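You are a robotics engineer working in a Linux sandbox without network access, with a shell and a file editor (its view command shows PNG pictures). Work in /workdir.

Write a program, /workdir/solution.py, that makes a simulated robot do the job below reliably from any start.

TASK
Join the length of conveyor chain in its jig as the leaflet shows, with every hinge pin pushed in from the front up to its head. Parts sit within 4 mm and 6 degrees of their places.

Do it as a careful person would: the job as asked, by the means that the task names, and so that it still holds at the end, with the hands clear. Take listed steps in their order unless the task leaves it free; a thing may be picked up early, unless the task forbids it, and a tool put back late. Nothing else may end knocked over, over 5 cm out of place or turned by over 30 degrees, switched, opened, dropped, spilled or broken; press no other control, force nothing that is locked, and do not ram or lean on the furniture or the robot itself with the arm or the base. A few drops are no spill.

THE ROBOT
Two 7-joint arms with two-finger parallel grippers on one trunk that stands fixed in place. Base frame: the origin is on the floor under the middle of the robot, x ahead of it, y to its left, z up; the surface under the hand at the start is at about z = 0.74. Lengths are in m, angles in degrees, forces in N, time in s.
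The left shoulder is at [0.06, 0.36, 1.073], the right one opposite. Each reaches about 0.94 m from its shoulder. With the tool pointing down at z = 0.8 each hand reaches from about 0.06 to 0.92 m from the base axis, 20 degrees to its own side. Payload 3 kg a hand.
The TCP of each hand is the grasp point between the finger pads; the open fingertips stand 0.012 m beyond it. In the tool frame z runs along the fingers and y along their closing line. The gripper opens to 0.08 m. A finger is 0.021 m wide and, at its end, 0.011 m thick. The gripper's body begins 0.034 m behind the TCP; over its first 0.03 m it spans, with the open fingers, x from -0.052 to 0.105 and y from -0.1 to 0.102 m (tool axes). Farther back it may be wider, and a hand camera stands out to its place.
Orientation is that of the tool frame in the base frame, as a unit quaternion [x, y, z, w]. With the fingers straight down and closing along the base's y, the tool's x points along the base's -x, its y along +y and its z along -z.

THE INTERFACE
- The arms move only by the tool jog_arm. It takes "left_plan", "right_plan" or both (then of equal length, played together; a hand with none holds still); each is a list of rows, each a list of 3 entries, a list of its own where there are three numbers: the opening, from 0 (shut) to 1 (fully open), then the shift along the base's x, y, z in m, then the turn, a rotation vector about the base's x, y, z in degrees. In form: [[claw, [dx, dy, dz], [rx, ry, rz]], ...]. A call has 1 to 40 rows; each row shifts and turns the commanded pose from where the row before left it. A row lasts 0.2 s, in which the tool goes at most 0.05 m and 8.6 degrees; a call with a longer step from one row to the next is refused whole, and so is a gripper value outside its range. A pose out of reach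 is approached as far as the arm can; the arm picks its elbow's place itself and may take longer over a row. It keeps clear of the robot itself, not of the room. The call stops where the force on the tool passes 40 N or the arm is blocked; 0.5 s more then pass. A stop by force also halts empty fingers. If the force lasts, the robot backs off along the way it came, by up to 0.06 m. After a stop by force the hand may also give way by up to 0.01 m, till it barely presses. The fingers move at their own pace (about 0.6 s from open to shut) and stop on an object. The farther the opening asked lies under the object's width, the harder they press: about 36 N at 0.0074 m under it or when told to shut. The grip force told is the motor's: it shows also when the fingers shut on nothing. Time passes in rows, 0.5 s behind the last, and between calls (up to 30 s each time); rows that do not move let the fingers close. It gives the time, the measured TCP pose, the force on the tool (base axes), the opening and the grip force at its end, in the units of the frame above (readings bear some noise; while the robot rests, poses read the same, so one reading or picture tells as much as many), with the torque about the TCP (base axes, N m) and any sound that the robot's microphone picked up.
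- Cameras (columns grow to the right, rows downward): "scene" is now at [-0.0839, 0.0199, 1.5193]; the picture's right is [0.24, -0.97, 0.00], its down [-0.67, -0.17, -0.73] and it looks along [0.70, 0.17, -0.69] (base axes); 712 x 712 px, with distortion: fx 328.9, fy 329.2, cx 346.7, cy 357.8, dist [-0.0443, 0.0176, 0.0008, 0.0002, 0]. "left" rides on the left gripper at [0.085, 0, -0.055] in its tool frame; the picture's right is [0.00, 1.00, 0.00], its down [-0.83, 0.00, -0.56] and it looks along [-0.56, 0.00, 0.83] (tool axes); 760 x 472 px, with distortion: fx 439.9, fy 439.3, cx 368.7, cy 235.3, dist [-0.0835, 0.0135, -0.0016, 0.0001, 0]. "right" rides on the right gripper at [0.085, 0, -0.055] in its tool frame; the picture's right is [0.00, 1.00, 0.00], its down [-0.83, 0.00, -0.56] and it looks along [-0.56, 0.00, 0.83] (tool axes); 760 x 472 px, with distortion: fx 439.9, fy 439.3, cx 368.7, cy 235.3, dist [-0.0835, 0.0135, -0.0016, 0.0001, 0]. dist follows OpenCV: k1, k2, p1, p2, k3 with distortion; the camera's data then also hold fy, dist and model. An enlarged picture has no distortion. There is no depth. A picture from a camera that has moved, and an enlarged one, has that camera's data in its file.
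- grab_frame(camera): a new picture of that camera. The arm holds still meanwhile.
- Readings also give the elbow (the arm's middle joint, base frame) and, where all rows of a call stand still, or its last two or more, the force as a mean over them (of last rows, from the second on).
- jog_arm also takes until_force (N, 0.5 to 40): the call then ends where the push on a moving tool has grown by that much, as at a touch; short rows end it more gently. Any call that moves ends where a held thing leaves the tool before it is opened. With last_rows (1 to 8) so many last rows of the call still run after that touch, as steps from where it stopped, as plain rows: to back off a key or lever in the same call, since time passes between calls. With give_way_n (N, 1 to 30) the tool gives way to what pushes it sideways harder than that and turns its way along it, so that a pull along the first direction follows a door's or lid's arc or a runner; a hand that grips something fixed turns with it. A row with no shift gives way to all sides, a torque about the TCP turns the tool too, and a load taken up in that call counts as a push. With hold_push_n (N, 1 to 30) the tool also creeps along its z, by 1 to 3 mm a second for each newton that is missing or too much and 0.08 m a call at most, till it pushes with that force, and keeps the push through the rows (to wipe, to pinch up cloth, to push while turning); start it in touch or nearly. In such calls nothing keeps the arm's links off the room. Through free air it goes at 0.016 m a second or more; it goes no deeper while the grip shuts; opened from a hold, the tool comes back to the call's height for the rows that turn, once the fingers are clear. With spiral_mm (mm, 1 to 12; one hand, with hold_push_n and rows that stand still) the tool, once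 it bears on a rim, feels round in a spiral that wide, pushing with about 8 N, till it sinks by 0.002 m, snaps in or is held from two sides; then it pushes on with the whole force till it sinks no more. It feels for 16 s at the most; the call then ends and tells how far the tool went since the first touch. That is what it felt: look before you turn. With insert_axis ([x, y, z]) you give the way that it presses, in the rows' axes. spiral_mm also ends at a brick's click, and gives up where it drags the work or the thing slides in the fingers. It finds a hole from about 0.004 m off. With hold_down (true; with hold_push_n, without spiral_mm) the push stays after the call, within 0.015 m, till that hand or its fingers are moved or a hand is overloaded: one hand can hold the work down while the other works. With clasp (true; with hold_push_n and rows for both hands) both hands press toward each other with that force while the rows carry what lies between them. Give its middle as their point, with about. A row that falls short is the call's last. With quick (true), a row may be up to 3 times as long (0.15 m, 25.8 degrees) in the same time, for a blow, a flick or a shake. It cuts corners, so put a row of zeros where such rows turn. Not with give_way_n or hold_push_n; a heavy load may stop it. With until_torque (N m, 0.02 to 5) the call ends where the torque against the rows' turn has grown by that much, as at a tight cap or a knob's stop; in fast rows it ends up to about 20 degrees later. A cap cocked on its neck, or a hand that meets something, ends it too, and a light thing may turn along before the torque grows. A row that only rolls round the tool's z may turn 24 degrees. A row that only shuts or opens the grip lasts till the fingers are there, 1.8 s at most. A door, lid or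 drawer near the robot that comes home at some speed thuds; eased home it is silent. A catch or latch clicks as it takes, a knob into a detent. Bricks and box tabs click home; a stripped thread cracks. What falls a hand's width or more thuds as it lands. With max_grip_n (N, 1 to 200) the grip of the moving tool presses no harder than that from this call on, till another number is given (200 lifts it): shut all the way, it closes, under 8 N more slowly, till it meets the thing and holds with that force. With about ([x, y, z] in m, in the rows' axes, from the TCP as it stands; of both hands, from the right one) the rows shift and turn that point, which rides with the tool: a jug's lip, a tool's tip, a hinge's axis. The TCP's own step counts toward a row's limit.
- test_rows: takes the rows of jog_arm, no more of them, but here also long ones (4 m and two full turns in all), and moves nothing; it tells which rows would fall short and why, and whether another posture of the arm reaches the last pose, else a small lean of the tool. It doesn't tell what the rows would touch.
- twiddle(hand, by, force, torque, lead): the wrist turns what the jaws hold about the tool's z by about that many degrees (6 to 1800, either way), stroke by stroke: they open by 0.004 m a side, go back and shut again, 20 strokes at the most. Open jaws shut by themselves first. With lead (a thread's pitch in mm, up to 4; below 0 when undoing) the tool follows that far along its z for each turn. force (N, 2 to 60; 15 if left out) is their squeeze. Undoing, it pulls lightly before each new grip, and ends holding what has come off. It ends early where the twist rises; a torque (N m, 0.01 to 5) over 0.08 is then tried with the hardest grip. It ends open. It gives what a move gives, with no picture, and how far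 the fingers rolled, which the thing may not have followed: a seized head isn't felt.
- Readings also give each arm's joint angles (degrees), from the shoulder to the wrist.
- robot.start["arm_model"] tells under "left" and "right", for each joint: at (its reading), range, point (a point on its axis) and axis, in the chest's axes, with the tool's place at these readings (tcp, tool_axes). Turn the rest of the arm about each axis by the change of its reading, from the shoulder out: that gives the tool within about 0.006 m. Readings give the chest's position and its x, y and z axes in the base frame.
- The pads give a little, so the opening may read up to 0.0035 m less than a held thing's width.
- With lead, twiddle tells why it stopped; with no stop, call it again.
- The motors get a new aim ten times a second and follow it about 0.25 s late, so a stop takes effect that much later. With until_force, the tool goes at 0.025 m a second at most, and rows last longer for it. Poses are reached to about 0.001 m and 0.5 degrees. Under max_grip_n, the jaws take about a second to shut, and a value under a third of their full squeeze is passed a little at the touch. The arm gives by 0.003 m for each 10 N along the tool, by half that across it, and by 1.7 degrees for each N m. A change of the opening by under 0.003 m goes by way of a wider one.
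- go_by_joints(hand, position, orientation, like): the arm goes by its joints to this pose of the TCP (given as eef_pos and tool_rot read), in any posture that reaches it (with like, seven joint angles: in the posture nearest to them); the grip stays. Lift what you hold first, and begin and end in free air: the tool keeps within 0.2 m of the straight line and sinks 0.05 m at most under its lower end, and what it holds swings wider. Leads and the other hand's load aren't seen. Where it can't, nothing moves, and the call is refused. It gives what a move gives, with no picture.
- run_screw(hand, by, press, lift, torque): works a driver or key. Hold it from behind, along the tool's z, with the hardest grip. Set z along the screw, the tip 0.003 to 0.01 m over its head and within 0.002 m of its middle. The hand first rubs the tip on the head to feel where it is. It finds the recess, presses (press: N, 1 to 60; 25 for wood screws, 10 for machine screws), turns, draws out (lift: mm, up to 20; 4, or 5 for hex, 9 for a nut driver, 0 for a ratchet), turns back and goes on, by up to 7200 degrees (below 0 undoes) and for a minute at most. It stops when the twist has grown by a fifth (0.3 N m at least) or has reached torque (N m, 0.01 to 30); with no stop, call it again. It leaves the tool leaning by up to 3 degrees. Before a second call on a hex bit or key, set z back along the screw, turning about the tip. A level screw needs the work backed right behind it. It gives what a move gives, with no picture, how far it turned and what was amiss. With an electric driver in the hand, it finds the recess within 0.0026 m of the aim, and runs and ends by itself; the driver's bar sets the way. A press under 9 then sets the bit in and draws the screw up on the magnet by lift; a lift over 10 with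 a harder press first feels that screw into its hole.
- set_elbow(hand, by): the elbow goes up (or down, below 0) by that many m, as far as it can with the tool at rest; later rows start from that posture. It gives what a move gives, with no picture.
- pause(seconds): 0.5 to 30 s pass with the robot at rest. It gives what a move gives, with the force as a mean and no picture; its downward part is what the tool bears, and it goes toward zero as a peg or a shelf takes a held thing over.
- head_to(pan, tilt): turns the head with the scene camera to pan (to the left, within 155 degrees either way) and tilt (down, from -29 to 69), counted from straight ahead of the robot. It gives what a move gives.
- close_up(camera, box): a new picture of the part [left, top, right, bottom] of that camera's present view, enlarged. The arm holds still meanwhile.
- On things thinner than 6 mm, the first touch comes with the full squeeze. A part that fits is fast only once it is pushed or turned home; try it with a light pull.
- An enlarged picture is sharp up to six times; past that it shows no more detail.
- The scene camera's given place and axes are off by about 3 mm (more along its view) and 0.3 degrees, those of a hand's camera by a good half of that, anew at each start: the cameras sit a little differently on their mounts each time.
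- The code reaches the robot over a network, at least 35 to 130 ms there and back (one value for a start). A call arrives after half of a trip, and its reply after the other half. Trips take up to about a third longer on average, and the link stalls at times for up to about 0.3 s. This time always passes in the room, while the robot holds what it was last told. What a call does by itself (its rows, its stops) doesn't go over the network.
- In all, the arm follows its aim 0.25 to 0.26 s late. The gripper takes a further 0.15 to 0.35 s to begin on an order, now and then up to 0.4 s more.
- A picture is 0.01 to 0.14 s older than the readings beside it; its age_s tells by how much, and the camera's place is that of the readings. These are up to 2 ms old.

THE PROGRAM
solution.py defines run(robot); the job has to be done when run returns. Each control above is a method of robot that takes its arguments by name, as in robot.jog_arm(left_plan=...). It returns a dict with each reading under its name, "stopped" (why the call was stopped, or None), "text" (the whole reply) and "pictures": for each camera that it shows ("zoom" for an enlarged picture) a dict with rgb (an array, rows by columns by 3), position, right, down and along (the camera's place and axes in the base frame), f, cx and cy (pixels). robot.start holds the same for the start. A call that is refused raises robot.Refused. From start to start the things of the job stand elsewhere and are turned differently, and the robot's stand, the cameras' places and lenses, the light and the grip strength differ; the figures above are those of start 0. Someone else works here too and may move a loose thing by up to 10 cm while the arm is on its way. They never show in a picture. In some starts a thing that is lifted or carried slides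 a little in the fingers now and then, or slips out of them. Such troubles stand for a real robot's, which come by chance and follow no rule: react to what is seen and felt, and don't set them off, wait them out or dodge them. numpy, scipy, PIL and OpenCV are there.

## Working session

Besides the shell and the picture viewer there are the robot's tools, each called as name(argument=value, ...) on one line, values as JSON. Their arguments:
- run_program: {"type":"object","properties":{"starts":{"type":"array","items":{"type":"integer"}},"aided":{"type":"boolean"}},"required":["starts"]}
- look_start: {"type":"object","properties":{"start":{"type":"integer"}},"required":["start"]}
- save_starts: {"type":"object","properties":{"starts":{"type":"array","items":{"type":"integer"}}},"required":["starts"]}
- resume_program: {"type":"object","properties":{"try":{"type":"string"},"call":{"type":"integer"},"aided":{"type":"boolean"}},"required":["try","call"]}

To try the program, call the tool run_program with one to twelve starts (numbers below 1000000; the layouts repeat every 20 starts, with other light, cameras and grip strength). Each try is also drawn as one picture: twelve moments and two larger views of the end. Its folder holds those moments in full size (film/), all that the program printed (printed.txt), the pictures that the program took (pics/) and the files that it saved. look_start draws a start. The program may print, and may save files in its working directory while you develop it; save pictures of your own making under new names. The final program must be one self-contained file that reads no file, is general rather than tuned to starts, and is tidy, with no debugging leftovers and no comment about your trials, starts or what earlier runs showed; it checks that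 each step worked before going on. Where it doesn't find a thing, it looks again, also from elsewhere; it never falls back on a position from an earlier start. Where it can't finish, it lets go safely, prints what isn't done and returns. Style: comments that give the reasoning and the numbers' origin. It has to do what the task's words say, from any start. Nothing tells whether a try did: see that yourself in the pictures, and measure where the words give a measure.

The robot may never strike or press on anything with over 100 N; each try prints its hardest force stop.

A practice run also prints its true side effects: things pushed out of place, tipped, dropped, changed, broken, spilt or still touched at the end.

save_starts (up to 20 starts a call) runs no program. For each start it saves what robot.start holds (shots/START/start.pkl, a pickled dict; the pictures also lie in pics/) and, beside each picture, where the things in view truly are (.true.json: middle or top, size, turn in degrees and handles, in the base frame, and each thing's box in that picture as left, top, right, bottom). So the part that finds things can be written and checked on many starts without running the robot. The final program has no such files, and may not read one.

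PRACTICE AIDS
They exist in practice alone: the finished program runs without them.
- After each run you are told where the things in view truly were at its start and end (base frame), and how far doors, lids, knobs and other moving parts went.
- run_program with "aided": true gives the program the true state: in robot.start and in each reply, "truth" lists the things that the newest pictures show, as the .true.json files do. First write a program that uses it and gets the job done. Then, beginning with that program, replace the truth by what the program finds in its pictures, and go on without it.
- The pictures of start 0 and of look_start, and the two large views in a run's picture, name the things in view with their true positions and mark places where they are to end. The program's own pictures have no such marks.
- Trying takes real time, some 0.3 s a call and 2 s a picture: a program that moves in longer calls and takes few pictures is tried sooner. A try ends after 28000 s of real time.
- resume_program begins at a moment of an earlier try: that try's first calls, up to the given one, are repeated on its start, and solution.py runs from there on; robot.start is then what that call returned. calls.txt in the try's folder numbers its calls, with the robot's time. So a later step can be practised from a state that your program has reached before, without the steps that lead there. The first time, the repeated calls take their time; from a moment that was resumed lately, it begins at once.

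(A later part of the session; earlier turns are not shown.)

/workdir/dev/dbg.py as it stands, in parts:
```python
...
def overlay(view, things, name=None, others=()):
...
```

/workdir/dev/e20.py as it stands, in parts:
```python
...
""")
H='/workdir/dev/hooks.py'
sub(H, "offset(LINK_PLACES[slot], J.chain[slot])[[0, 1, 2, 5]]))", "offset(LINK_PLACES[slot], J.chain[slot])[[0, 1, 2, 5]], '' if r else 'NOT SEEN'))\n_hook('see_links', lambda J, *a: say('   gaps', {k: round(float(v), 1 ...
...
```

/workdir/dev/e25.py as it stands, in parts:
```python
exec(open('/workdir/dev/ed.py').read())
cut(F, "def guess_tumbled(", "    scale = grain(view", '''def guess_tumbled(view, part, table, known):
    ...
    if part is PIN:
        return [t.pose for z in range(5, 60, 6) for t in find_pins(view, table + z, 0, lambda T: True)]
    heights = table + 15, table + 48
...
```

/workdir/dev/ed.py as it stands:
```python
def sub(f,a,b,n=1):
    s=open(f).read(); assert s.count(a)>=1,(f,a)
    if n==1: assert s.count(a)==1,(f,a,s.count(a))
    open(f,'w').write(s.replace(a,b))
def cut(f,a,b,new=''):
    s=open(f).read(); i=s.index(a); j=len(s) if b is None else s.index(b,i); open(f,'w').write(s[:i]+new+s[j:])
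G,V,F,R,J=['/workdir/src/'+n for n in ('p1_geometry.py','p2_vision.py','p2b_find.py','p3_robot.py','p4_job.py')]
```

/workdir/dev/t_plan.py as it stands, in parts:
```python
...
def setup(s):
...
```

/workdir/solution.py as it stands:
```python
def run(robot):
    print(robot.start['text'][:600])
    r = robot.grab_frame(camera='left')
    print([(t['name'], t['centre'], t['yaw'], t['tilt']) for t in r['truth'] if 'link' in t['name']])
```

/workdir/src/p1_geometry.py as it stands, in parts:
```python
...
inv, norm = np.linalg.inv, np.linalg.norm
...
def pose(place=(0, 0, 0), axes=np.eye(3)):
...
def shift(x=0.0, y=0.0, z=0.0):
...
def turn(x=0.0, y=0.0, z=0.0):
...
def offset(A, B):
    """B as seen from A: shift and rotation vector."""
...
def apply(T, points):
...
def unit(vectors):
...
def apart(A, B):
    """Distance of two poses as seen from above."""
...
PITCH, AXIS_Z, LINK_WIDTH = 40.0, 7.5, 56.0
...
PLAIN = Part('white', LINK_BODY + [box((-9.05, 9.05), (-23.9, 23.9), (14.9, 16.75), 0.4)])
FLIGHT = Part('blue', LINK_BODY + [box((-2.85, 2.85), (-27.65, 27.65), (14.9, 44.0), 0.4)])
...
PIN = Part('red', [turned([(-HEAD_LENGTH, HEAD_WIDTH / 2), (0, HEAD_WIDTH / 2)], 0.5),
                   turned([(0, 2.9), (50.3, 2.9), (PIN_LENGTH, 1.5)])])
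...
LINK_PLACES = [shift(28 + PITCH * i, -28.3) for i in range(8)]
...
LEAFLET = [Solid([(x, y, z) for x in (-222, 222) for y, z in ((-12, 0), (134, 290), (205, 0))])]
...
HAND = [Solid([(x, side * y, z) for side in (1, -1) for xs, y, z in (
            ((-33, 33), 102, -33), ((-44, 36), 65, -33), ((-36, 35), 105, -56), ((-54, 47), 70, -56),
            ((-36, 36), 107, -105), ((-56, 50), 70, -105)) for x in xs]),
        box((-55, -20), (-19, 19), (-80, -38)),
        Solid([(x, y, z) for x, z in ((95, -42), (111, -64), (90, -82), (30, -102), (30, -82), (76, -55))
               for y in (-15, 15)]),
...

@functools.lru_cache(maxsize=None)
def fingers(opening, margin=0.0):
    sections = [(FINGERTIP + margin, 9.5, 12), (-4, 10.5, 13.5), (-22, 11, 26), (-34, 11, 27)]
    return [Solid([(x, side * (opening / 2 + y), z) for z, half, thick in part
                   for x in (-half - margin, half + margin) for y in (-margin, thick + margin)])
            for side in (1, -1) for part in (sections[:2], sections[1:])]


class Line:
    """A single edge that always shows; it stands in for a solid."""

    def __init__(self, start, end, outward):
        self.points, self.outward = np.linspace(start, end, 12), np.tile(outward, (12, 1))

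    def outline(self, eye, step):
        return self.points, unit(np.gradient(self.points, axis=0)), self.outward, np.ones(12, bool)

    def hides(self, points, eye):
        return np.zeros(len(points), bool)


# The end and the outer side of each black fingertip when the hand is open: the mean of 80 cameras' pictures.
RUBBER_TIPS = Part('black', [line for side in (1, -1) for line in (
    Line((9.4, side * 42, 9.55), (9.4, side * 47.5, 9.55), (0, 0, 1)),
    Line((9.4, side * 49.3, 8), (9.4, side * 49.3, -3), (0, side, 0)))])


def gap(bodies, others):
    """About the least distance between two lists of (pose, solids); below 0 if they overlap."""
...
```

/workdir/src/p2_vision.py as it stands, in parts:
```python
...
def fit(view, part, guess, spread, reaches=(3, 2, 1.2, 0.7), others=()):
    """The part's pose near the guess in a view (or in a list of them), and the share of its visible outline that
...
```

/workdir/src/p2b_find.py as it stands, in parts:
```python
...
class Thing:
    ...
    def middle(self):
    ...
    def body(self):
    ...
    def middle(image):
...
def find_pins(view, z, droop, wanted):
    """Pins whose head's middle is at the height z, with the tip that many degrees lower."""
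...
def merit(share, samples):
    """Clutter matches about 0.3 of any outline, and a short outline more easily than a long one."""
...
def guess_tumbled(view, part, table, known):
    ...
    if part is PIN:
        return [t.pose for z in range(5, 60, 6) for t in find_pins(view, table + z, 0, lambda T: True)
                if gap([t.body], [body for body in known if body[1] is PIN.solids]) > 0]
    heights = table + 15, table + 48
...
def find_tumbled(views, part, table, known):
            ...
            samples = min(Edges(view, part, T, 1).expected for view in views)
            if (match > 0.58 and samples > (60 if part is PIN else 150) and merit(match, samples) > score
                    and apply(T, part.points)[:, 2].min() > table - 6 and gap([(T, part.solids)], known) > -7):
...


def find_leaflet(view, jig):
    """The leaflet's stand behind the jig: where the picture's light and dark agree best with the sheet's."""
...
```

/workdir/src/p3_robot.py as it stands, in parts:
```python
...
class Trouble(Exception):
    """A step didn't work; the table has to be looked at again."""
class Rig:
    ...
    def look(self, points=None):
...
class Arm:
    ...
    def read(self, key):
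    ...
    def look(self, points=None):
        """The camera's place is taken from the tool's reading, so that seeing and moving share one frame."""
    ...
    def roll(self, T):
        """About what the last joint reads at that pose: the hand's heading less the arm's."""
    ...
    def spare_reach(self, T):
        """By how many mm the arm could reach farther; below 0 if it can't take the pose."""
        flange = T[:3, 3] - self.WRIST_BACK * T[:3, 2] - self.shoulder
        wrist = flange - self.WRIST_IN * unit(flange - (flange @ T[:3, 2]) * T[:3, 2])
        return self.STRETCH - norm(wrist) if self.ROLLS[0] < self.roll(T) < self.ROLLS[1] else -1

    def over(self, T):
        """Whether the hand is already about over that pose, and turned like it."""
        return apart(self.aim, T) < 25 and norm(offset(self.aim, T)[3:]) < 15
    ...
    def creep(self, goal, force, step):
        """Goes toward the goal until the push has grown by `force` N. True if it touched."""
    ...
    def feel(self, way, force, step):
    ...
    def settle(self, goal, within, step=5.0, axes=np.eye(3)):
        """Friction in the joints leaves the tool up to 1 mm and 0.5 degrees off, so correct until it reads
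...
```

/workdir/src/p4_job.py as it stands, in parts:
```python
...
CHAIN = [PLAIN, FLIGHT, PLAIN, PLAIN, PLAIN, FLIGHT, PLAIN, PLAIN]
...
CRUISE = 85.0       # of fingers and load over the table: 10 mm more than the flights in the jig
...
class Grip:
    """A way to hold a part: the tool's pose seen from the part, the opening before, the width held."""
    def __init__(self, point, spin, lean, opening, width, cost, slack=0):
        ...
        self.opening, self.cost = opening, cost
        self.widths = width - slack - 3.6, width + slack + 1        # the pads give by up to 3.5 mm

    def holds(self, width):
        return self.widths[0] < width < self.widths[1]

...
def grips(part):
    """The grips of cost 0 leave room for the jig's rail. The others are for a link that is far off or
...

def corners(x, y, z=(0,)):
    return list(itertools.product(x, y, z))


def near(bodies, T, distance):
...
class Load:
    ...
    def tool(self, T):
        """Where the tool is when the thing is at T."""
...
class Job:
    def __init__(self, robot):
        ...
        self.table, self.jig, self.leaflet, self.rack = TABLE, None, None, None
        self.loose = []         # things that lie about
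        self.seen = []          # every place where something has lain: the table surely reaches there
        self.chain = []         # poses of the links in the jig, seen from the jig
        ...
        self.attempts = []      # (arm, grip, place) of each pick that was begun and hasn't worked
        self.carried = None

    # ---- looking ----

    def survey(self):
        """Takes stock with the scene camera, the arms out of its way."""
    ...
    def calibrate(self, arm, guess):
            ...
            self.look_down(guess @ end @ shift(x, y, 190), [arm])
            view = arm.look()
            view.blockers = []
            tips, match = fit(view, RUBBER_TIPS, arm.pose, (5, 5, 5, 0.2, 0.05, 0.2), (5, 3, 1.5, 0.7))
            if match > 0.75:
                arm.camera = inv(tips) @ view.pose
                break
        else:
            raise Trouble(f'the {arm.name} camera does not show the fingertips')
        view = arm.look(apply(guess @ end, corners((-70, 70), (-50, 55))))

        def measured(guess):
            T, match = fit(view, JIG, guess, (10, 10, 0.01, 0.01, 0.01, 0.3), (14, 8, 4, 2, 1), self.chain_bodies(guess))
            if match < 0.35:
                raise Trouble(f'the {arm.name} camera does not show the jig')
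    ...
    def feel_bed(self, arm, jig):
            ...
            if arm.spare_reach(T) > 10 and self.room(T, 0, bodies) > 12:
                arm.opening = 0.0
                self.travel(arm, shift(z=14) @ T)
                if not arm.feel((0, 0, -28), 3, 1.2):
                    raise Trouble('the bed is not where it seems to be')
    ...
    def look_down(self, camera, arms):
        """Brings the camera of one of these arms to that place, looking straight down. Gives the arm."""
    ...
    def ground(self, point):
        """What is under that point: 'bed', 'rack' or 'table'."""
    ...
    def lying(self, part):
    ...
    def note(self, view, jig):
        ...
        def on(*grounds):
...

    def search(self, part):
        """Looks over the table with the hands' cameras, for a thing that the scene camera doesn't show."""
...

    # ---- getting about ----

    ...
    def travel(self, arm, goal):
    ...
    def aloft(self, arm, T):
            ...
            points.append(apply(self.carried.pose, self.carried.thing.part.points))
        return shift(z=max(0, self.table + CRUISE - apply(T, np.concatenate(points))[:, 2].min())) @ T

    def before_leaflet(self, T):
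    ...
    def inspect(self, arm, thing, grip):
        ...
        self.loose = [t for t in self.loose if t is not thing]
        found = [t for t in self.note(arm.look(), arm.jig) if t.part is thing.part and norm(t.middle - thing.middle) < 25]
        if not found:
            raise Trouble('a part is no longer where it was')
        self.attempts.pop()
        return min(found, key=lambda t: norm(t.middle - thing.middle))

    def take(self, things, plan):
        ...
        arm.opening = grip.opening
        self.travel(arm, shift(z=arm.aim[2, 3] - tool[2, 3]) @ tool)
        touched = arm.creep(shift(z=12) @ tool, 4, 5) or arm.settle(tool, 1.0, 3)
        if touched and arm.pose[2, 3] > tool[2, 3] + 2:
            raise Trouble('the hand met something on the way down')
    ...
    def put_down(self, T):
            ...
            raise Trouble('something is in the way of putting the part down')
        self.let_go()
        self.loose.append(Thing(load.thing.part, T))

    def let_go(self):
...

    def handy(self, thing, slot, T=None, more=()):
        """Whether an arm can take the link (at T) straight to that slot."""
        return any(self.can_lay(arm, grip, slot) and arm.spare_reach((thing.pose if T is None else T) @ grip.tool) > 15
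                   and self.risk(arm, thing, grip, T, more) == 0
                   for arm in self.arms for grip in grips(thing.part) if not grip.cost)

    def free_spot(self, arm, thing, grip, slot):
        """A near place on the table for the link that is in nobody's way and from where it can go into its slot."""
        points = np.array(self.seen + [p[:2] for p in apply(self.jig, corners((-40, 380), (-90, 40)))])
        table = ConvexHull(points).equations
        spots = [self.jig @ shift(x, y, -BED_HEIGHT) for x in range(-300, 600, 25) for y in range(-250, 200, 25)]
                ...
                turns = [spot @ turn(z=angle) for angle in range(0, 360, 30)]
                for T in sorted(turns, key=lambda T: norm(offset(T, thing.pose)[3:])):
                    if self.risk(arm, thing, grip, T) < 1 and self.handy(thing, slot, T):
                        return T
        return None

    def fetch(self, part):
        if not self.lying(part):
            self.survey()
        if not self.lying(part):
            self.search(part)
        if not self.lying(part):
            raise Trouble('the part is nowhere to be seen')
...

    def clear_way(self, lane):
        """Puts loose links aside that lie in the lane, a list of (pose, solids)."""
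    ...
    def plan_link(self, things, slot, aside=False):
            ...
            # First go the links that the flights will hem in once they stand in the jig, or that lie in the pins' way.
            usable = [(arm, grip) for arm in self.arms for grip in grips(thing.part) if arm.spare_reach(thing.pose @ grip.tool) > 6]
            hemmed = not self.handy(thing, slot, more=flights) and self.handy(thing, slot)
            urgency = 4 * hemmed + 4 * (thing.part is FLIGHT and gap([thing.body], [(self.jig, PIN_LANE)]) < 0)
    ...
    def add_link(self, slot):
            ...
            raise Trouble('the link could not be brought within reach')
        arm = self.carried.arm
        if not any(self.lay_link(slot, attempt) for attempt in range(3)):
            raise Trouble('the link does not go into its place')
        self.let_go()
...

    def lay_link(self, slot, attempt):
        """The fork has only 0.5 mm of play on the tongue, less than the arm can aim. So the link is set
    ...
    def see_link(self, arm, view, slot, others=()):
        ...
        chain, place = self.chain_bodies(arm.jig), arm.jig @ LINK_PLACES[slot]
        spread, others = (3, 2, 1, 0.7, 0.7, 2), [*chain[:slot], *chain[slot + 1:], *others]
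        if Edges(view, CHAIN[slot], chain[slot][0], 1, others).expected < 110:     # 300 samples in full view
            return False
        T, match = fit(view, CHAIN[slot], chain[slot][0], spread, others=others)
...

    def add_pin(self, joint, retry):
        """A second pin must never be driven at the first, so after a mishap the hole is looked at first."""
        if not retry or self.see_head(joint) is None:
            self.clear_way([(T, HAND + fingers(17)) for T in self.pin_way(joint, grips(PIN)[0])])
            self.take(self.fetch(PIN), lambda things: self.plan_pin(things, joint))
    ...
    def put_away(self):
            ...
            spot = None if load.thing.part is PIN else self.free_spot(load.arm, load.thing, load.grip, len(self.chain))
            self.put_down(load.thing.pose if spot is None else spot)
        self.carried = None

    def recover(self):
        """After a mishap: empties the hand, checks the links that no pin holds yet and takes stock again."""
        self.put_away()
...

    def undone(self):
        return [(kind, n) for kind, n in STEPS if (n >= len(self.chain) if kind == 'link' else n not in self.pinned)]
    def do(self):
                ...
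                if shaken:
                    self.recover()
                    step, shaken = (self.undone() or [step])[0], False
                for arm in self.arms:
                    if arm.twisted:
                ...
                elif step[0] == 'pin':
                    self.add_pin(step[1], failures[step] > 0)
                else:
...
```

```bash
cd /workdir && cat > dev/e26.py <<'EOF'
exec(open('/workdir/dev/ed.py').read())
sub(F, "        return [t.pose for z in range(5, 60, 6) for t in find_pins(view, table + z, 0, lambda T: True)\n                if gap([t.body], [body for body in known if body[1] is PIN.solids]) > 0]", "        return [t.pose for z in range(5, 60, 6) for t in find_pins(view, table + z, 0, lambda T: True)]")
cut(F, "            if (match > 0.58 and samples", "def find_leaflet(", '''            new = all(norm(offset(P, T)[:3]) > 12 for P, solids in known if solids is part.solids)
            possible = apply(T, part.points)[:, 2].min() > table - 6 and gap([(T, part.solids)], known) > -7
            if new and possible and match > 0.58 and samples > (60 if part is PIN else 150) and merit(match, samples) > score:
                best, score = Thing(part, T, match), merit(match, samples)
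    return best


''')
sub(R, """        wrist = flange - self.WRIST_IN * unit(flange - (flange @ T[:3, 2]) * T[:3, 2])
        return self.STRETCH - norm(wrist) if self.ROLLS[0] < self.roll(T) < self.ROLLS[1] else -1
""", """        wrist = flange - self.WRIST_IN * unit(flange - (flange @ T[:3, 2]) * T[:3, 2])
        # The fingers have to point downward, and the wrist bends them 37 degrees toward the shoulder at most.
        points = T[2, 2] < -0.5 and T[:2, 2] @ unit(flange[:2]) > -0.6
        return self.STRETCH - norm(wrist) if points and self.ROLLS[0] < self.roll(T) < self.ROLLS[1] else -1
""")
sub(J, """        self.widths = width - slack - 3.6, width + slack + 1        # the pads give by up to 3.5 mm
""", """        self.widths = width - slack - 3.6, width + slack + 1        # the pads give by up to 3.5 mm
        self.rest = np.eye(4)       # how the part stands on the table when the fingers open
        self.ends = np.eye(4)       # and how it lies after that
""")
sub(J, """def corners(x, y, z=(0,)):""", '''@functools.lru_cache(maxsize=None)
def righting_grips(part):
    """Grips from all round, for a link that has fallen over: by its sides, or by a fork's tip and the shoulder
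    behind it. The hand swings it as near upright as it can, and from there it falls onto its feet. A plain link
    does so from up to 90 degrees over its round ends, anything else from 65. Failing that, a plain link is moved
    on its back to where the hand has more room."""
    holds = [((x, 0, z), spin, 70, LINK_WIDTH) for x in (-21, 3) for z in (4.5, 10.5) for spin in (0, 180)]
    holds += [((-7.75, y, AXIS_Z), spin, 52, 39.3) for y in (-24.5, 24.5) for spin in (90, 270)]
    found = []
    for (point, spin, opening, width), lean in itertools.product(holds, range(-180, 180, 15)):
        grip = Grip(point, spin, lean, opening, width, 14)
        if gap([(grip.tool, HAND + fingers(opening))], [(np.eye(4), part.solids)]) < 0:
            continue
        for tilt in (0, 25, -25, 50, -50) + (65, -65, 79, -79, 180) * (part is PLAIN and width == LINK_WIDTH):
            T = turn(*grip.tool[:3, 1] * tilt)
            T = shift(z=-apply(T, part.points)[:, 2].min()) @ T
            lowest = min(apply(T @ grip.tool, solid.points)[:, 2].min() for solid in HAND)
            if (T @ grip.tool)[2, 2] < -0.52 and lowest > (7 if tilt == 180 else -8):
                grip.rest = shift(z=max(0, 7 - lowest)) @ T
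                grip.ends = T if tilt == 180 else np.eye(4)
                grip.cost += 45 if tilt == 180 else abs(tilt) / 10
                found.append(grip)
                break
    return found


def corners(x, y, z=(0,)):''')
sub(J, """        self.carried = None

    # ---- looking ----
""", """        self.carried = None
        self.lost_at = []       # where a hand was found empty

    # ---- looking ----
""")
sub(J, """        self.loose = []
        for x in ((-420""", """        self.loose = [t for t in self.lying(PIN) if self.ground(t.middle) == 'rack']      # a shoulder may hide these
        for x in ((-420""")
sub(J, """                arm.opening = 0.0
                self.travel(arm, shift(z=14) @ T)
                if not arm.feel((0, 0, -28), 3, 1.2):""", """                arm.opening = 4.0
                self.travel(arm, shift(z=14) @ T)
                if not arm.feel((0, 0, -28), 3, 0.7):""")
cut(J, "    def search(self", "    # ---- getting about", '''    def missing(self, part):
        """Whether fewer of them lie about than the chain still needs."""
        needed = len(CHAIN) - 1 - len(self.threaded) if part is PIN else CHAIN[len(self.chain):].count(part)
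        return len(self.lying(part)) < needed

    def search(self, part):
        """Looks over the table with the hands' cameras, for things that the scene camera doesn't show or that
        have fallen and don't lie as they should. Two views of each place tell how high they are."""
        grid = itertools.product((170, -100, 420, -330), (-100, 60))
        for x, y in [apply(inv(self.jig), T[:3, 3])[:2] for T in self.lost_at[-1:]] + list(grid):
            views, arms = [], self.arms
            for dx, dy in ((-35, 20), (35, -20)):
                with contextlib.suppress(Trouble):
                    if self.missing(part):
                        arms = [self.look_down(self.jig @ shift(x + dx, y + dy, 270), arms)]
                        views.append(arms[0].look())
                        self.note(views[-1], self.jig)
            if self.missing(part) and len(views) == 2:
                known = [body for body in self.obstacles(arms[0]) if body[1] is not LEAFLET and body[1] is not self.rack]
                self.loose += filter(None, [find_tumbled(views, part, self.table, known)])

''')
sub(J, """        return shift(z=max(0, self.table + CRUISE - apply(T, np.concatenate(points))[:, 2].min())) @ T
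""", """        height = max([self.table + CRUISE] + [apply(t.pose, t.part.points)[:, 2].max() + 10 for t in self.loose])
        return shift(z=max(0, height - apply(T, np.concatenate(points))[:, 2].min())) @ T
""")
sub(J, """        found = [t for t in self.note(arm.look(), arm.jig) if t.part is thing.part and norm(t.middle - thing.middle) < 25]
        if not found:
            raise Trouble('a part is no longer where it was')
        self.attempts.pop()
        return min(found, key=lambda t: norm(t.middle - thing.middle))
""", """        view = arm.look()
        found = [t for t in self.note(view, arm.jig) if t.part is thing.part and norm(t.middle - thing.middle) < 25]
        best = min(found, key=lambda t: norm(t.middle - thing.middle), default=None)
        if best is None or best.match < 0.6:        # it may not lie flat
            spread = (3, 3, 2, 3, 0.01 if thing.part is PIN else 3, 3)
            T, match = fit(view, thing.part, thing.pose, spread, (4, 2.5, 1.2, 0.7))
            if match > max(0.55, best.match + 0.05 if best else 0):
                self.loose = [t for t in self.loose if t is not best] + [best := Thing(thing.part, T, match)]
        if best is None:
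            raise Trouble('a part is no longer where it was')
        self.attempts.pop()
        return best
""")
sub(J, """        self.travel(arm, shift(z=arm.aim[2, 3] - tool[2, 3]) @ tool)
        touched = arm.creep(shift(z=12) @ tool, 4, 5) or arm.settle(tool, 1.0, 3)
""", """        up = unit([0, 0, 1] - tool[2, 1] * tool[:3, 1])     # along the pads, even if the thing leans
        self.travel(arm, shift(*up * (arm.aim[2, 3] - tool[2, 3])) @ tool)
        touched = arm.creep(shift(*up * 12) @ tool, 4, 5) or arm.settle(tool, 1.0, 3)
""")
sub(J, """        self.let_go()
        self.loose.append(Thing(load.thing.part, T))
""", """        self.let_go()
        self.loose.append(Thing(load.thing.part, T @ inv(load.grip.rest) @ load.grip.ends))
""")
cut(J, "    def handy(self", "    def free_spot(", '''    def handy(self, thing, slot, T=None, more=()):
        """Whether an arm can take the link (at T) straight to that slot or, if it is on its back, turn it over."""
        T = thing.pose if T is None else T
        if T[2, 2] < 0:
            return any(grip.ends[2, 2] > 0 and arm.spare_reach(T @ grip.tool) > 40 and self.risk(arm, thing, grip, T) < 10
                       for arm in self.arms for grip in righting_grips(thing.part))
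        return any(self.can_lay(arm, grip, slot) and arm.spare_reach(T @ grip.tool) > 15 and self.risk(arm, thing, grip, T, more) == 0
                   for arm in self.arms for grip in grips(thing.part) if not grip.cost)

''')
sub(J, """                for T in sorted(turns, key=lambda T: norm(offset(T, thing.pose)[3:])):
                    if self.risk(arm, thing, grip, T) < 1 and self.handy(thing, slot, T):
                        return T
""", """                for T in sorted(turns, key=lambda T: norm(offset(T @ grip.rest, thing.pose)[3:])):
                    if self.risk(arm, thing, grip, T @ grip.rest) < 1 and self.handy(thing, slot, T @ grip.ends):
                        return T @ grip.rest
""")
cut(J, "    def fetch(self", "    def clear_way(", '''    def fetch(self, part):
        if not self.lying(part):
            raise Trouble('the part is nowhere to be seen')
        return self.lying(part)

''')
sub(J, """            usable = [(arm, grip) for arm in self.arms for grip in grips(thing.part) if arm.spare_reach(thing.pose @ grip.tool) > 6]
""", """            ways = grips(thing.part) + (righting_grips(thing.part) if thing.pose[2, 2] < 0.95 else [])
            usable = [(arm, grip) for arm in self.arms for grip in ways if arm.spare_reach(thing.pose @ grip.tool) > 6]
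""")
sub(J, """        arm = self.carried.arm
        if not any(self.lay_link""", """        arm = self.carried.arm
        self.bring_link(slot)
        if not any(self.lay_link""")
sub(J, """    def lay_link(self""", '''    def bring_link(self, slot):
        """Carries the link alongside the jig to its slot, not over the chain, which it could catch or fall on."""
        load, place = self.carried, LINK_PLACES[slot]
        arm, (x, y, _) = load.arm, apply(inv(self.jig), load.thing.middle)
        if self.ground(load.thing.middle) == 'bed' or x > place[0, 3] + 19:
            return
        lane = 55 if y > -22 else -100      # 42 mm off the jig's walls; a link is 37 from its middle to a corner
        way = [shift(*self.jig[:3, 1] * (lane - y)) @ arm.aim] if -100 < y < 55 else []
        for T in way + [load.tool(self.jig @ place @ shift(19, lane - place[1, 3]))]:
            T = self.before_leaflet(self.aloft(arm, T))
            if arm.spare_reach(T) > 15:
                self.travel(arm, T)

    def lay_link(self''')
cut(J, "    def add_pin(self", "            self.clear_way([(T, HAND", '''    def add_pin(self, joint):
        if joint not in self.threaded:
''')
sub(J, """            self.put_down(load.thing.pose if spot is None else spot)
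        self.carried = None
""", """            self.put_down(load.thing.pose if spot is None else spot)
        elif load:
            self.lost_at.append(load.arm.pose)
        self.carried = None
""")
cut(J, "    def recover(self", "    def undone(", '''    def recover(self, step):
        """At the start and after a mishap: empties the hand, finds all that the chain still needs, and checks the
        links that no pin holds yet."""
        self.put_away()
        if step[0] == 'pin':        # a second pin must never be driven at the first
            self.see_head(step[1])
        self.survey()
        for part in (PLAIN, FLIGHT, PIN):
            if self.missing(part):
                self.search(part)
        for slot in range(len(self.chain) - 1, max(self.threaded, default=-1), -2):
            self.look_at_joint(slot)

''')
sub(J, """                    self.recover()
                    step, shaken = (self.undone() or [step])[0], False
""", """                    self.recover(step)
                    shaken = False
""")
sub(J, "self.add_pin(step[1], failures[step] > 0)", "self.add_pin(step[1])")
sub(J, """[*chain[:slot], *chain[slot + 1:], *others]
""", """[*chain[:slot], *chain[slot + 1:], *others]
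        others += near([t.body for t in self.loose], place, 50)
""")
H='/workdir/dev/hooks.py'
open(H,'a').write('''_ft = find_tumbled
def find_tumbled(views, part, *a):
    t = _ft(views, part, *a)
    say(' tumbled', part.colour, None if t is None else (t.middle.round(), 'z axis', t.pose[:3, 2], round(t.match, 2)))
    if t: overlay(views[0], [(part, t.pose)], '')
    return t
''')
EOF
python3 dev/e26.py && cat > dev/t_right.py <<'EOF'
exec(open('/workdir/dev/t_plan.py').read().split("if __name__")[0])
t0=time.time()
for p in (PLAIN,FLIGHT): print(p.colour,len(righting_grips(p)),collections.Counter(round(g.cost,1) for g in righting_grips(p)),round(time.time()-t0,1))
rng=np.random.default_rng(0)
for s in map(int,sys.argv[1:]):
  for part,name,R in ((PLAIN,'back',turn(y=180)),(PLAIN,'back',turn(y=180)),(PLAIN,'side',turn(x=90)),(FLIGHT,'side',turn(x=-90)),(FLIGHT,'tipped',turn(y=125.7)),(FLIGHT,'tipped',turn(y=-125.7))):
    J=setup(s+20); J.chain=LINK_PLACES[:4]; J.loose=J.loose[4:]
    while True:
        x,y=rng.uniform(30,300),rng.choice([-105,-120,60,90]); T=J.jig@shift(x,y)@turn(z=rng.uniform(0,360))@R
        T=shift(z=740-apply(T,part.points)[:,2].min())@T
        if gap([(T,part.solids)],J.obstacles(J.arms[0]))>3: break
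    thing=Thing(part,T); J.loose.append(thing); out=[]; t0=time.time()
    try:
        for _ in range(4):
            thing,arm,grip,spot=J.plan_link([thing],4); r=J.risk(arm,thing,grip); J.loose.remove(thing)
            lean=lambda T: round(np.degrees(np.arccos(-(T@grip.tool)[2,2])))
            if spot is None: out.append('laid'); break
            out.append(f'[{arm.name[0]} c{grip.cost:.1f} risk {r:.0f} lean {lean(thing.pose)}>{lean(spot)} up {apply(spot,part.points)[:,2].min()-740:.0f} d{apart(spot,thing.pose):.0f}]')
            thing=Thing(part,spot@inv(grip.rest)@grip.ends); J.loose.append(thing)
    except Trouble as e: out.append(str(e))
    print(s,part.colour,name,round(x),y,*out,round(time.time()-t0,1),flush=True)
EOF
python3 dev/t_right.py 3 8 12
```

```text
white 192 Counter({14.0: 62, 59: 36, 19.0: 34, 16.5: 34, 20.5: 14, 21.9: 12}) 0.4
blue 124 Counter({14.0: 57, 19.0: 34, 16.5: 33}) 0.7
3 white back 202 60 [r c59.0 risk 29 lean 15>15 up 0 d31] [r c21.9 risk 1 lean 45>56 up 12 d35] laid 11.3
3 white back 34 -120 [l c21.9 risk 0 lean 45>56 up 12 d41] laid 0.3
3 white side 276 60 [l c14.0 risk 0 lean 45>45 up 6 d65] laid 0.4
3 blue side 177 60 [r c16.5 risk 0 lean 15>50 up 0 d293] laid 1.5
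3 blue tipped 39 -105 [l c19.0 risk 0 lean 36>40 up 0 d91] laid 0.6
3 blue tipped 77 -105 no link can be taken 0.3
8 white back 111 90 [l c21.9 risk 119 lean 45>56 up 12 d63] laid 1.6
8 white back 38 -105 [l c21.9 risk 0 lean 45>56 up 12 d42] laid 0.3
8 white side 134 -120 [l c14.0 risk 0 lean 45>45 up 6 d34] laid 0.2
8 blue side 215 90 [l c16.5 risk 0 lean 30>35 up -0 d38] laid 0.3
8 blue tipped 216 60 [l c19.0 risk 0 lean 21>55 up -0 d37] laid 0.3
8 blue tipped 114 -120 [l c19.0 risk 95 lean 21>55 up 3 d205] laid 1.1/workdir/dev/t_right.py:16: RuntimeWarning: invalid value encountered in arccos
  lean=lambda T: round(np.degrees(np.arccos(-(T@grip.tool)[2,2])))
Traceback (most recent call last):
  File "/workdir/dev/t_right.py", line 18, in <module>
    out.append(f'[{arm.name[0]} c{grip.cost:.1f} risk {r:.0f} lean {lean(thing.pose)}>{lean(spot)} up {apply(spot,part.points)[:,2].min()-740:.0f} d{apart(spot,thing.pose):.0f}]')
                                                                    ~~~~^^^^^^^^^^^^
  File "/workdir/dev/t_right.py", line 16, in <lambda>
    lean=lambda T: round(np.degrees(np.arccos(-(T@grip.tool)[2,2])))
                   ~~~~~^^^^^^^^^^^^^^^^^^^^^^^^^^^^^^^^^^^^^^^^^^^^
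ValueError: cannot convert float NaN to integer
```

```bash
cd /workdir && ls && ls dev src && wc -l src/*.py && cat dev/build.sh && cat src/p1_geometry.py
```

```text
__pycache__
dev
pics
runs
shots
solution.py
src
start0
dev:
b.png
build.sh
core.py
dbg.py
e20.py
e21.py
e22.py
e23.py
e24.py
e25.py
e26.py
ed.py
exp1.py
exp2.py
exp3.py
exp4.py
exp5.py
exp6.py
exp7.py
hand.py
hooks.py
layouts.pkl
leaf.npy
lg.sh
lib0.py
m2.py
measure.py
mont.py
mont_left.png
mont_right.png
mont_scene.png
ov.py
sheet.py
solution_015.py
solution_021.py
t1.py
t_drop.py
t_find.py
t_lf.py
t_lf2.py
t_lf3.py
t_nb.py
t_nb2.py
t_nb3.py
t_plan.py
t_right.py
t_tumb.py
t_tumb2.py
t_why.py
top.py
vis0.py
x.npy
x_hull.py

src:
p1_geometry.py
p2_vision.py
p2b_find.py
p3_robot.py
p4_job.py
  238 src/p1_geometry.py
  143 src/p2_vision.py
  236 src/p2b_find.py
  186 src/p3_robot.py
  871 src/p4_job.py
 1674 total
#!/bin/sh
cd /workdir && cat src/p1_geometry.py src/p2_vision.py src/p2b_find.py src/p3_robot.py src/p4_job.py "$@" > solution.py && python3 -m py_compile solution.py
import collections
import contextlib
import functools
import itertools

import cv2
import numpy as np
from scipy.spatial import ConvexHull
from scipy.spatial.transform import Rotation

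inv, norm = np.linalg.inv, np.linalg.norm


# ------------------------------------------------------------------------------------------------
# Poses: 4 x 4 matrices, in mm and degrees
# ------------------------------------------------------------------------------------------------

def pose(place=(0, 0, 0), axes=np.eye(3)):
    T = np.eye(4)
    T[:3, :3], T[:3, 3] = axes, place
    return T


def shift(x=0.0, y=0.0, z=0.0):
    return pose((x, y, z))


def turn(x=0.0, y=0.0, z=0.0):
    return pose(axes=Rotation.from_rotvec([x, y, z], degrees=True).as_matrix())


def nudge(six):
    return shift(*six[:3]) @ turn(*six[3:])


def rotvec(T):
    return Rotation.from_matrix(T[:3, :3]).as_rotvec(degrees=True)


def offset(A, B):
    """B as seen from A: shift and rotation vector."""
    T = inv(A) @ B
    return np.r_[T[:3, 3], rotvec(T)]


def apply(T, points):
    return np.asarray(points, float) @ T[:3, :3].T + T[:3, 3]


def heading(vector):
    return np.degrees(np.arctan2(vector[1], vector[0]))


def wrap(angle):
    return (angle + 180) % 360 - 180


def unit(vectors):
    return vectors / np.maximum(norm(vectors, axis=-1, keepdims=True), 1e-12)


def apart(A, B):
    """Distance of two poses as seen from above."""
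    return norm(A[:2, 3] - B[:2, 3])


def upright(T):
    """The pose with its tilt taken out."""
    return shift(*T[:3, 3]) @ turn(z=heading(T[:, 0]))


DOWN = turn(y=180)      # fingers straight down, closing along y, the camera's side toward -x


# ------------------------------------------------------------------------------------------------
# Shapes
# ------------------------------------------------------------------------------------------------

class Solid:
    """A convex body. Parts are lists of these, both to match pictures and to keep clear."""

    def __init__(self, points, bevel=0.0):
        self.points, self.bevel = np.asarray(points, float), bevel
        hull = ConvexHull(self.points)
        faces = hull.equations
        self.planes = np.unique(faces.round(6), axis=0)
        edges = []
        for i, (corners, neighbours) in enumerate(zip(hull.simplices, hull.neighbors)):
            for k, j in enumerate(neighbours):
                if j > i and faces[i, :3] @ faces[j, :3] < 0.9999:
                    edges.append([*self.points[np.delete(corners, k)], faces[i, :3], faces[j, :3]])
        self.edges = np.array(edges)
        self.skin = np.unique(np.concatenate([np.linspace(a, b, int(norm(b - a) // 8) + 2)
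                                              for a, b in self.edges[:, :2]]).round(1), axis=0)

    def distance(self, points):
        """How far the points lie outside (never more than they do); below 0 inside."""
        return (points @ self.planes[:, :3].T + self.planes[:, 3]).max(-1)

    def hides(self, points, eye):
        """Whether the body lies between each point and the eye."""
        height = points @ self.planes[:, :3].T + self.planes[:, 3]
        slope = (eye - points) @ self.planes[:, :3].T
        crossing = -height / np.where(np.abs(slope) < 1e-9, 1e-9, slope)
        enters = np.where(slope < 0, crossing, 0).max(1)
        leaves = np.where(slope >= 0, crossing, 1).min(1)
        return np.maximum(enters, 0) < np.minimum(leaves, 1)

    def outline(self, eye, step):
        """Samples of the edges that show from the eye: points, directions along and outward, and
        whether the edge is on the silhouette."""
        a, b, n1, n2 = self.edges.transpose(1, 0, 2)
        front1, front2 = ((eye - a) * n1).sum(1) > 0, ((eye - a) * n2).sum(1) > 0
        bend = (n1 * n2).sum(1)
        sharp, rim = bend < 0.8, front1 ^ front2
        shown = np.flatnonzero(rim | (sharp & front1))
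        counts = np.maximum(1, norm(b - a, axis=1)[shown] // step).astype(int)
        e = np.repeat(shown, counts)
        share = np.concatenate([(np.arange(n) + 0.5) / n for n in counts])
        points, along = a[e] + (b - a)[e] * share[:, None], unit((b - a)[e])
        mitre = (n1 + n2)[e]
        across = unit(np.cross(along, eye - points))
        across *= np.sign((across * mitre).sum(1))[:, None]
        outward = np.where(rim[e, None], across, unit(mitre))
        # A rounded edge shows a little inside the sharp corner.
        points += self.bevel * sharp[e, None] * (outward - mitre / (1 + bend[e, None]))
        return points, along, outward, rim[e]


def box(x, y, z, bevel=0.0):
    return Solid(list(itertools.product(x, y, z)), bevel)


def lug(side, y):
    """A hinge lug: round about its hole, flat where it joins the link's body."""
    arc = np.radians(np.linspace(-90, 90, 13))
    profile = [(PITCH / 2 + 7.4 * np.cos(a), AXIS_Z + 7.45 * np.sin(a)) for a in arc] + [(11.9, 0), (11.9, 14.9)]
    return Solid([(side * x, v, z) for x, z in profile for v in y], 0.4)


def turned(profile, bevel=0.0):
    """A round body about the y axis, from (y, radius) pairs."""
    arc = np.radians(np.arange(0, 360, 15))
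    return Solid([(r * np.cos(a), y, r * np.sin(a)) for y, r in profile for a in arc], bevel)


class Part:
    """What a thing looks like: its solids and the colour that sets it off."""

    def __init__(self, colour, solids):
        self.colour, self.solids = colour, solids
        self.points = np.concatenate([s.points for s in solids])
        self.middle = (self.points.min(0) + self.points.max(0)) / 2


# All sizes were measured in close-ups from several sides.
# Link: origin under its middle, +x toward the tongue, the fork at -x, the hinge holes along y.
PITCH, AXIS_Z, LINK_WIDTH = 40.0, 7.5, 56.0
LINK_BODY = [box((-11.9, 11.9), (-27.9, 27.9), (0, 14.9), 0.4),
             lug(1, (-13.4, 13.4)), lug(-1, (13.9, 27.9)), lug(-1, (-27.9, -13.9))]
PLAIN = Part('white', LINK_BODY + [box((-9.05, 9.05), (-23.9, 23.9), (14.9, 16.75), 0.4)])
FLIGHT = Part('blue', LINK_BODY + [box((-2.85, 2.85), (-27.65, 27.65), (14.9, 44.0), 0.4)])

# Pin: origin under its head, +y toward the tip.
PIN_LENGTH, HEAD_LENGTH, HEAD_WIDTH = 54.8, 8.6, 10.8
PIN = Part('red', [turned([(-HEAD_LENGTH, HEAD_WIDTH / 2), (0, HEAD_WIDTH / 2)], 0.5),
                   turned([(0, 2.9), (50.3, 2.9), (PIN_LENGTH, 1.5)])])

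# Jig: origin on the bed in the corner of the back rail and the left stop, +x along the chain, +y back.
JIG_LENGTH, BED_HEIGHT, RAIL_HEIGHT = 339.7, 30.0, 6.0
JIG = Part('yellow', [box((-21.2, 358.9), (0, 12.2), (0, 5.3), 0.5),
                      box((-21.2, 0), (-56.3, -0.3), (0, 5.1), 0.5),
                      box((0, 14.8), (-40.3, -16.6), (0, 5.4), 0.5),
                      box((JIG_LENGTH, 358.9), (-56.3, -0.3), (0, 5.1), 0.5)])

JIG_BODY = [box((-22, 360), (-56.5, 12.5), (-BED_HEIGHT, 0)), box((-47, 385), (-58, 14), (-BED_HEIGHT, -21)), *JIG.solids]
LINK_PLACES = [shift(28 + PITCH * i, -28.3) for i in range(8)]
FORK_HOLE = shift(-PITCH / 2, -LINK_WIDTH / 2, AXIS_Z)      # a pin that is home, seen from the link

# Leaflet: an A3 sheet on a stand. Origin under the middle of its front edge, +y back.
LEAFLET_LEAN = 26.8
# Strokes on the sheet (across and up, from and to) along its title and drawings, and over blank paper.
LEAFLET_INK = [(-192, 287, 42, 287), (-188, 234, -110, 219), (-73, 204, -5, 194), (-62, 225, -38, 223), (32, 224, 195, 197),
               (-183, 141, -5, 106), (3, 148, 178, 111), (-195, 58, -120, 40), (-86, 64, 38, 36), (62, 50, 193, 50)]
LEAFLET_BLANK = [(60, 287, 200, 287), (-185, 256, -60, 256), (-195, 198, -95, 198), (-180, 168, -60, 168), (18, 172, 165, 172),
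                 (-195, 105, -105, 105), (-90, 88, 45, 88), (62, 75, 200, 75), (-195, 16, 200, 16), (18, 254, 165, 254),
                 (-206, 75, -206, 270), (206, 10, 206, 270), (-104, 22, -104, 90), (52, 22, 52, 80)]
# It is found to about 10 mm, so the body to keep clear of is that much larger.
LEAFLET = [Solid([(x, y, z) for x in (-222, 222) for y, z in ((-12, 0), (134, 290), (205, 0))])]

# The hand, in the tool frame, with about 2 mm to spare: its body (measured by nudging a flight with it, as it
# is thicker than it looks), the box on its back, the camera on its stalk, and the wrist.
CAMERA = pose((85, 0, -55), np.array([[0, 1, 0], [-0.828, 0, -0.561], [-0.561, 0, 0.828]]).T)
HAND = [Solid([(x, side * y, z) for side in (1, -1) for xs, y, z in (
            ((-33, 33), 102, -33), ((-44, 36), 65, -33), ((-36, 35), 105, -56), ((-54, 47), 70, -56),
            ((-36, 36), 107, -105), ((-56, 50), 70, -105)) for x in xs]),
        box((-55, -20), (-19, 19), (-80, -38)),
        Solid([(x, y, z) for x, z in ((95, -42), (111, -64), (90, -82), (30, -102), (30, -82), (76, -55))
               for y in (-15, 15)]),
        box((-80, 80), (-80, 80), (-300, -105))]
FINGERTIP = 12.0


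@functools.lru_cache(maxsize=None)
def fingers(opening, margin=0.0):
    sections = [(FINGERTIP + margin, 9.5, 12), (-4, 10.5, 13.5), (-22, 11, 26), (-34, 11, 27)]
    return [Solid([(x, side * (opening / 2 + y), z) for z, half, thick in part
                   for x in (-half - margin, half + margin) for y in (-margin, thick + margin)])
            for side in (1, -1) for part in (sections[:2], sections[1:])]


class Line:
    """A single edge that always shows; it stands in for a solid."""

    def __init__(self, start, end, outward):
        self.points, self.outward = np.linspace(start, end, 12), np.tile(outward, (12, 1))

    def outline(self, eye, step):
        return self.points, unit(np.gradient(self.points, axis=0)), self.outward, np.ones(12, bool)

    def hides(self, points, eye):
        return np.zeros(len(points), bool)


# The end and the outer side of each black fingertip when the hand is open: the mean of 80 cameras' pictures.
RUBBER_TIPS = Part('black', [line for side in (1, -1) for line in (
    Line((9.4, side * 42, 9.55), (9.4, side * 47.5, 9.55), (0, 0, 1)),
    Line((9.4, side * 49.3, 8), (9.4, side * 49.3, -3), (0, side, 0)))])


def gap(bodies, others):
    """About the least distance between two lists of (pose, solids); below 0 if they overlap."""
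    least = np.inf
    for (A, first), (B, second) in itertools.product(bodies, others):
        for T, skins, solids in ((inv(B) @ A, first, second), (inv(A) @ B, second, first)):
            points = apply(T, np.concatenate([s.skin for s in skins]))
            least = min(least, *(s.distance(points).min() for s in solids))
    return least
```

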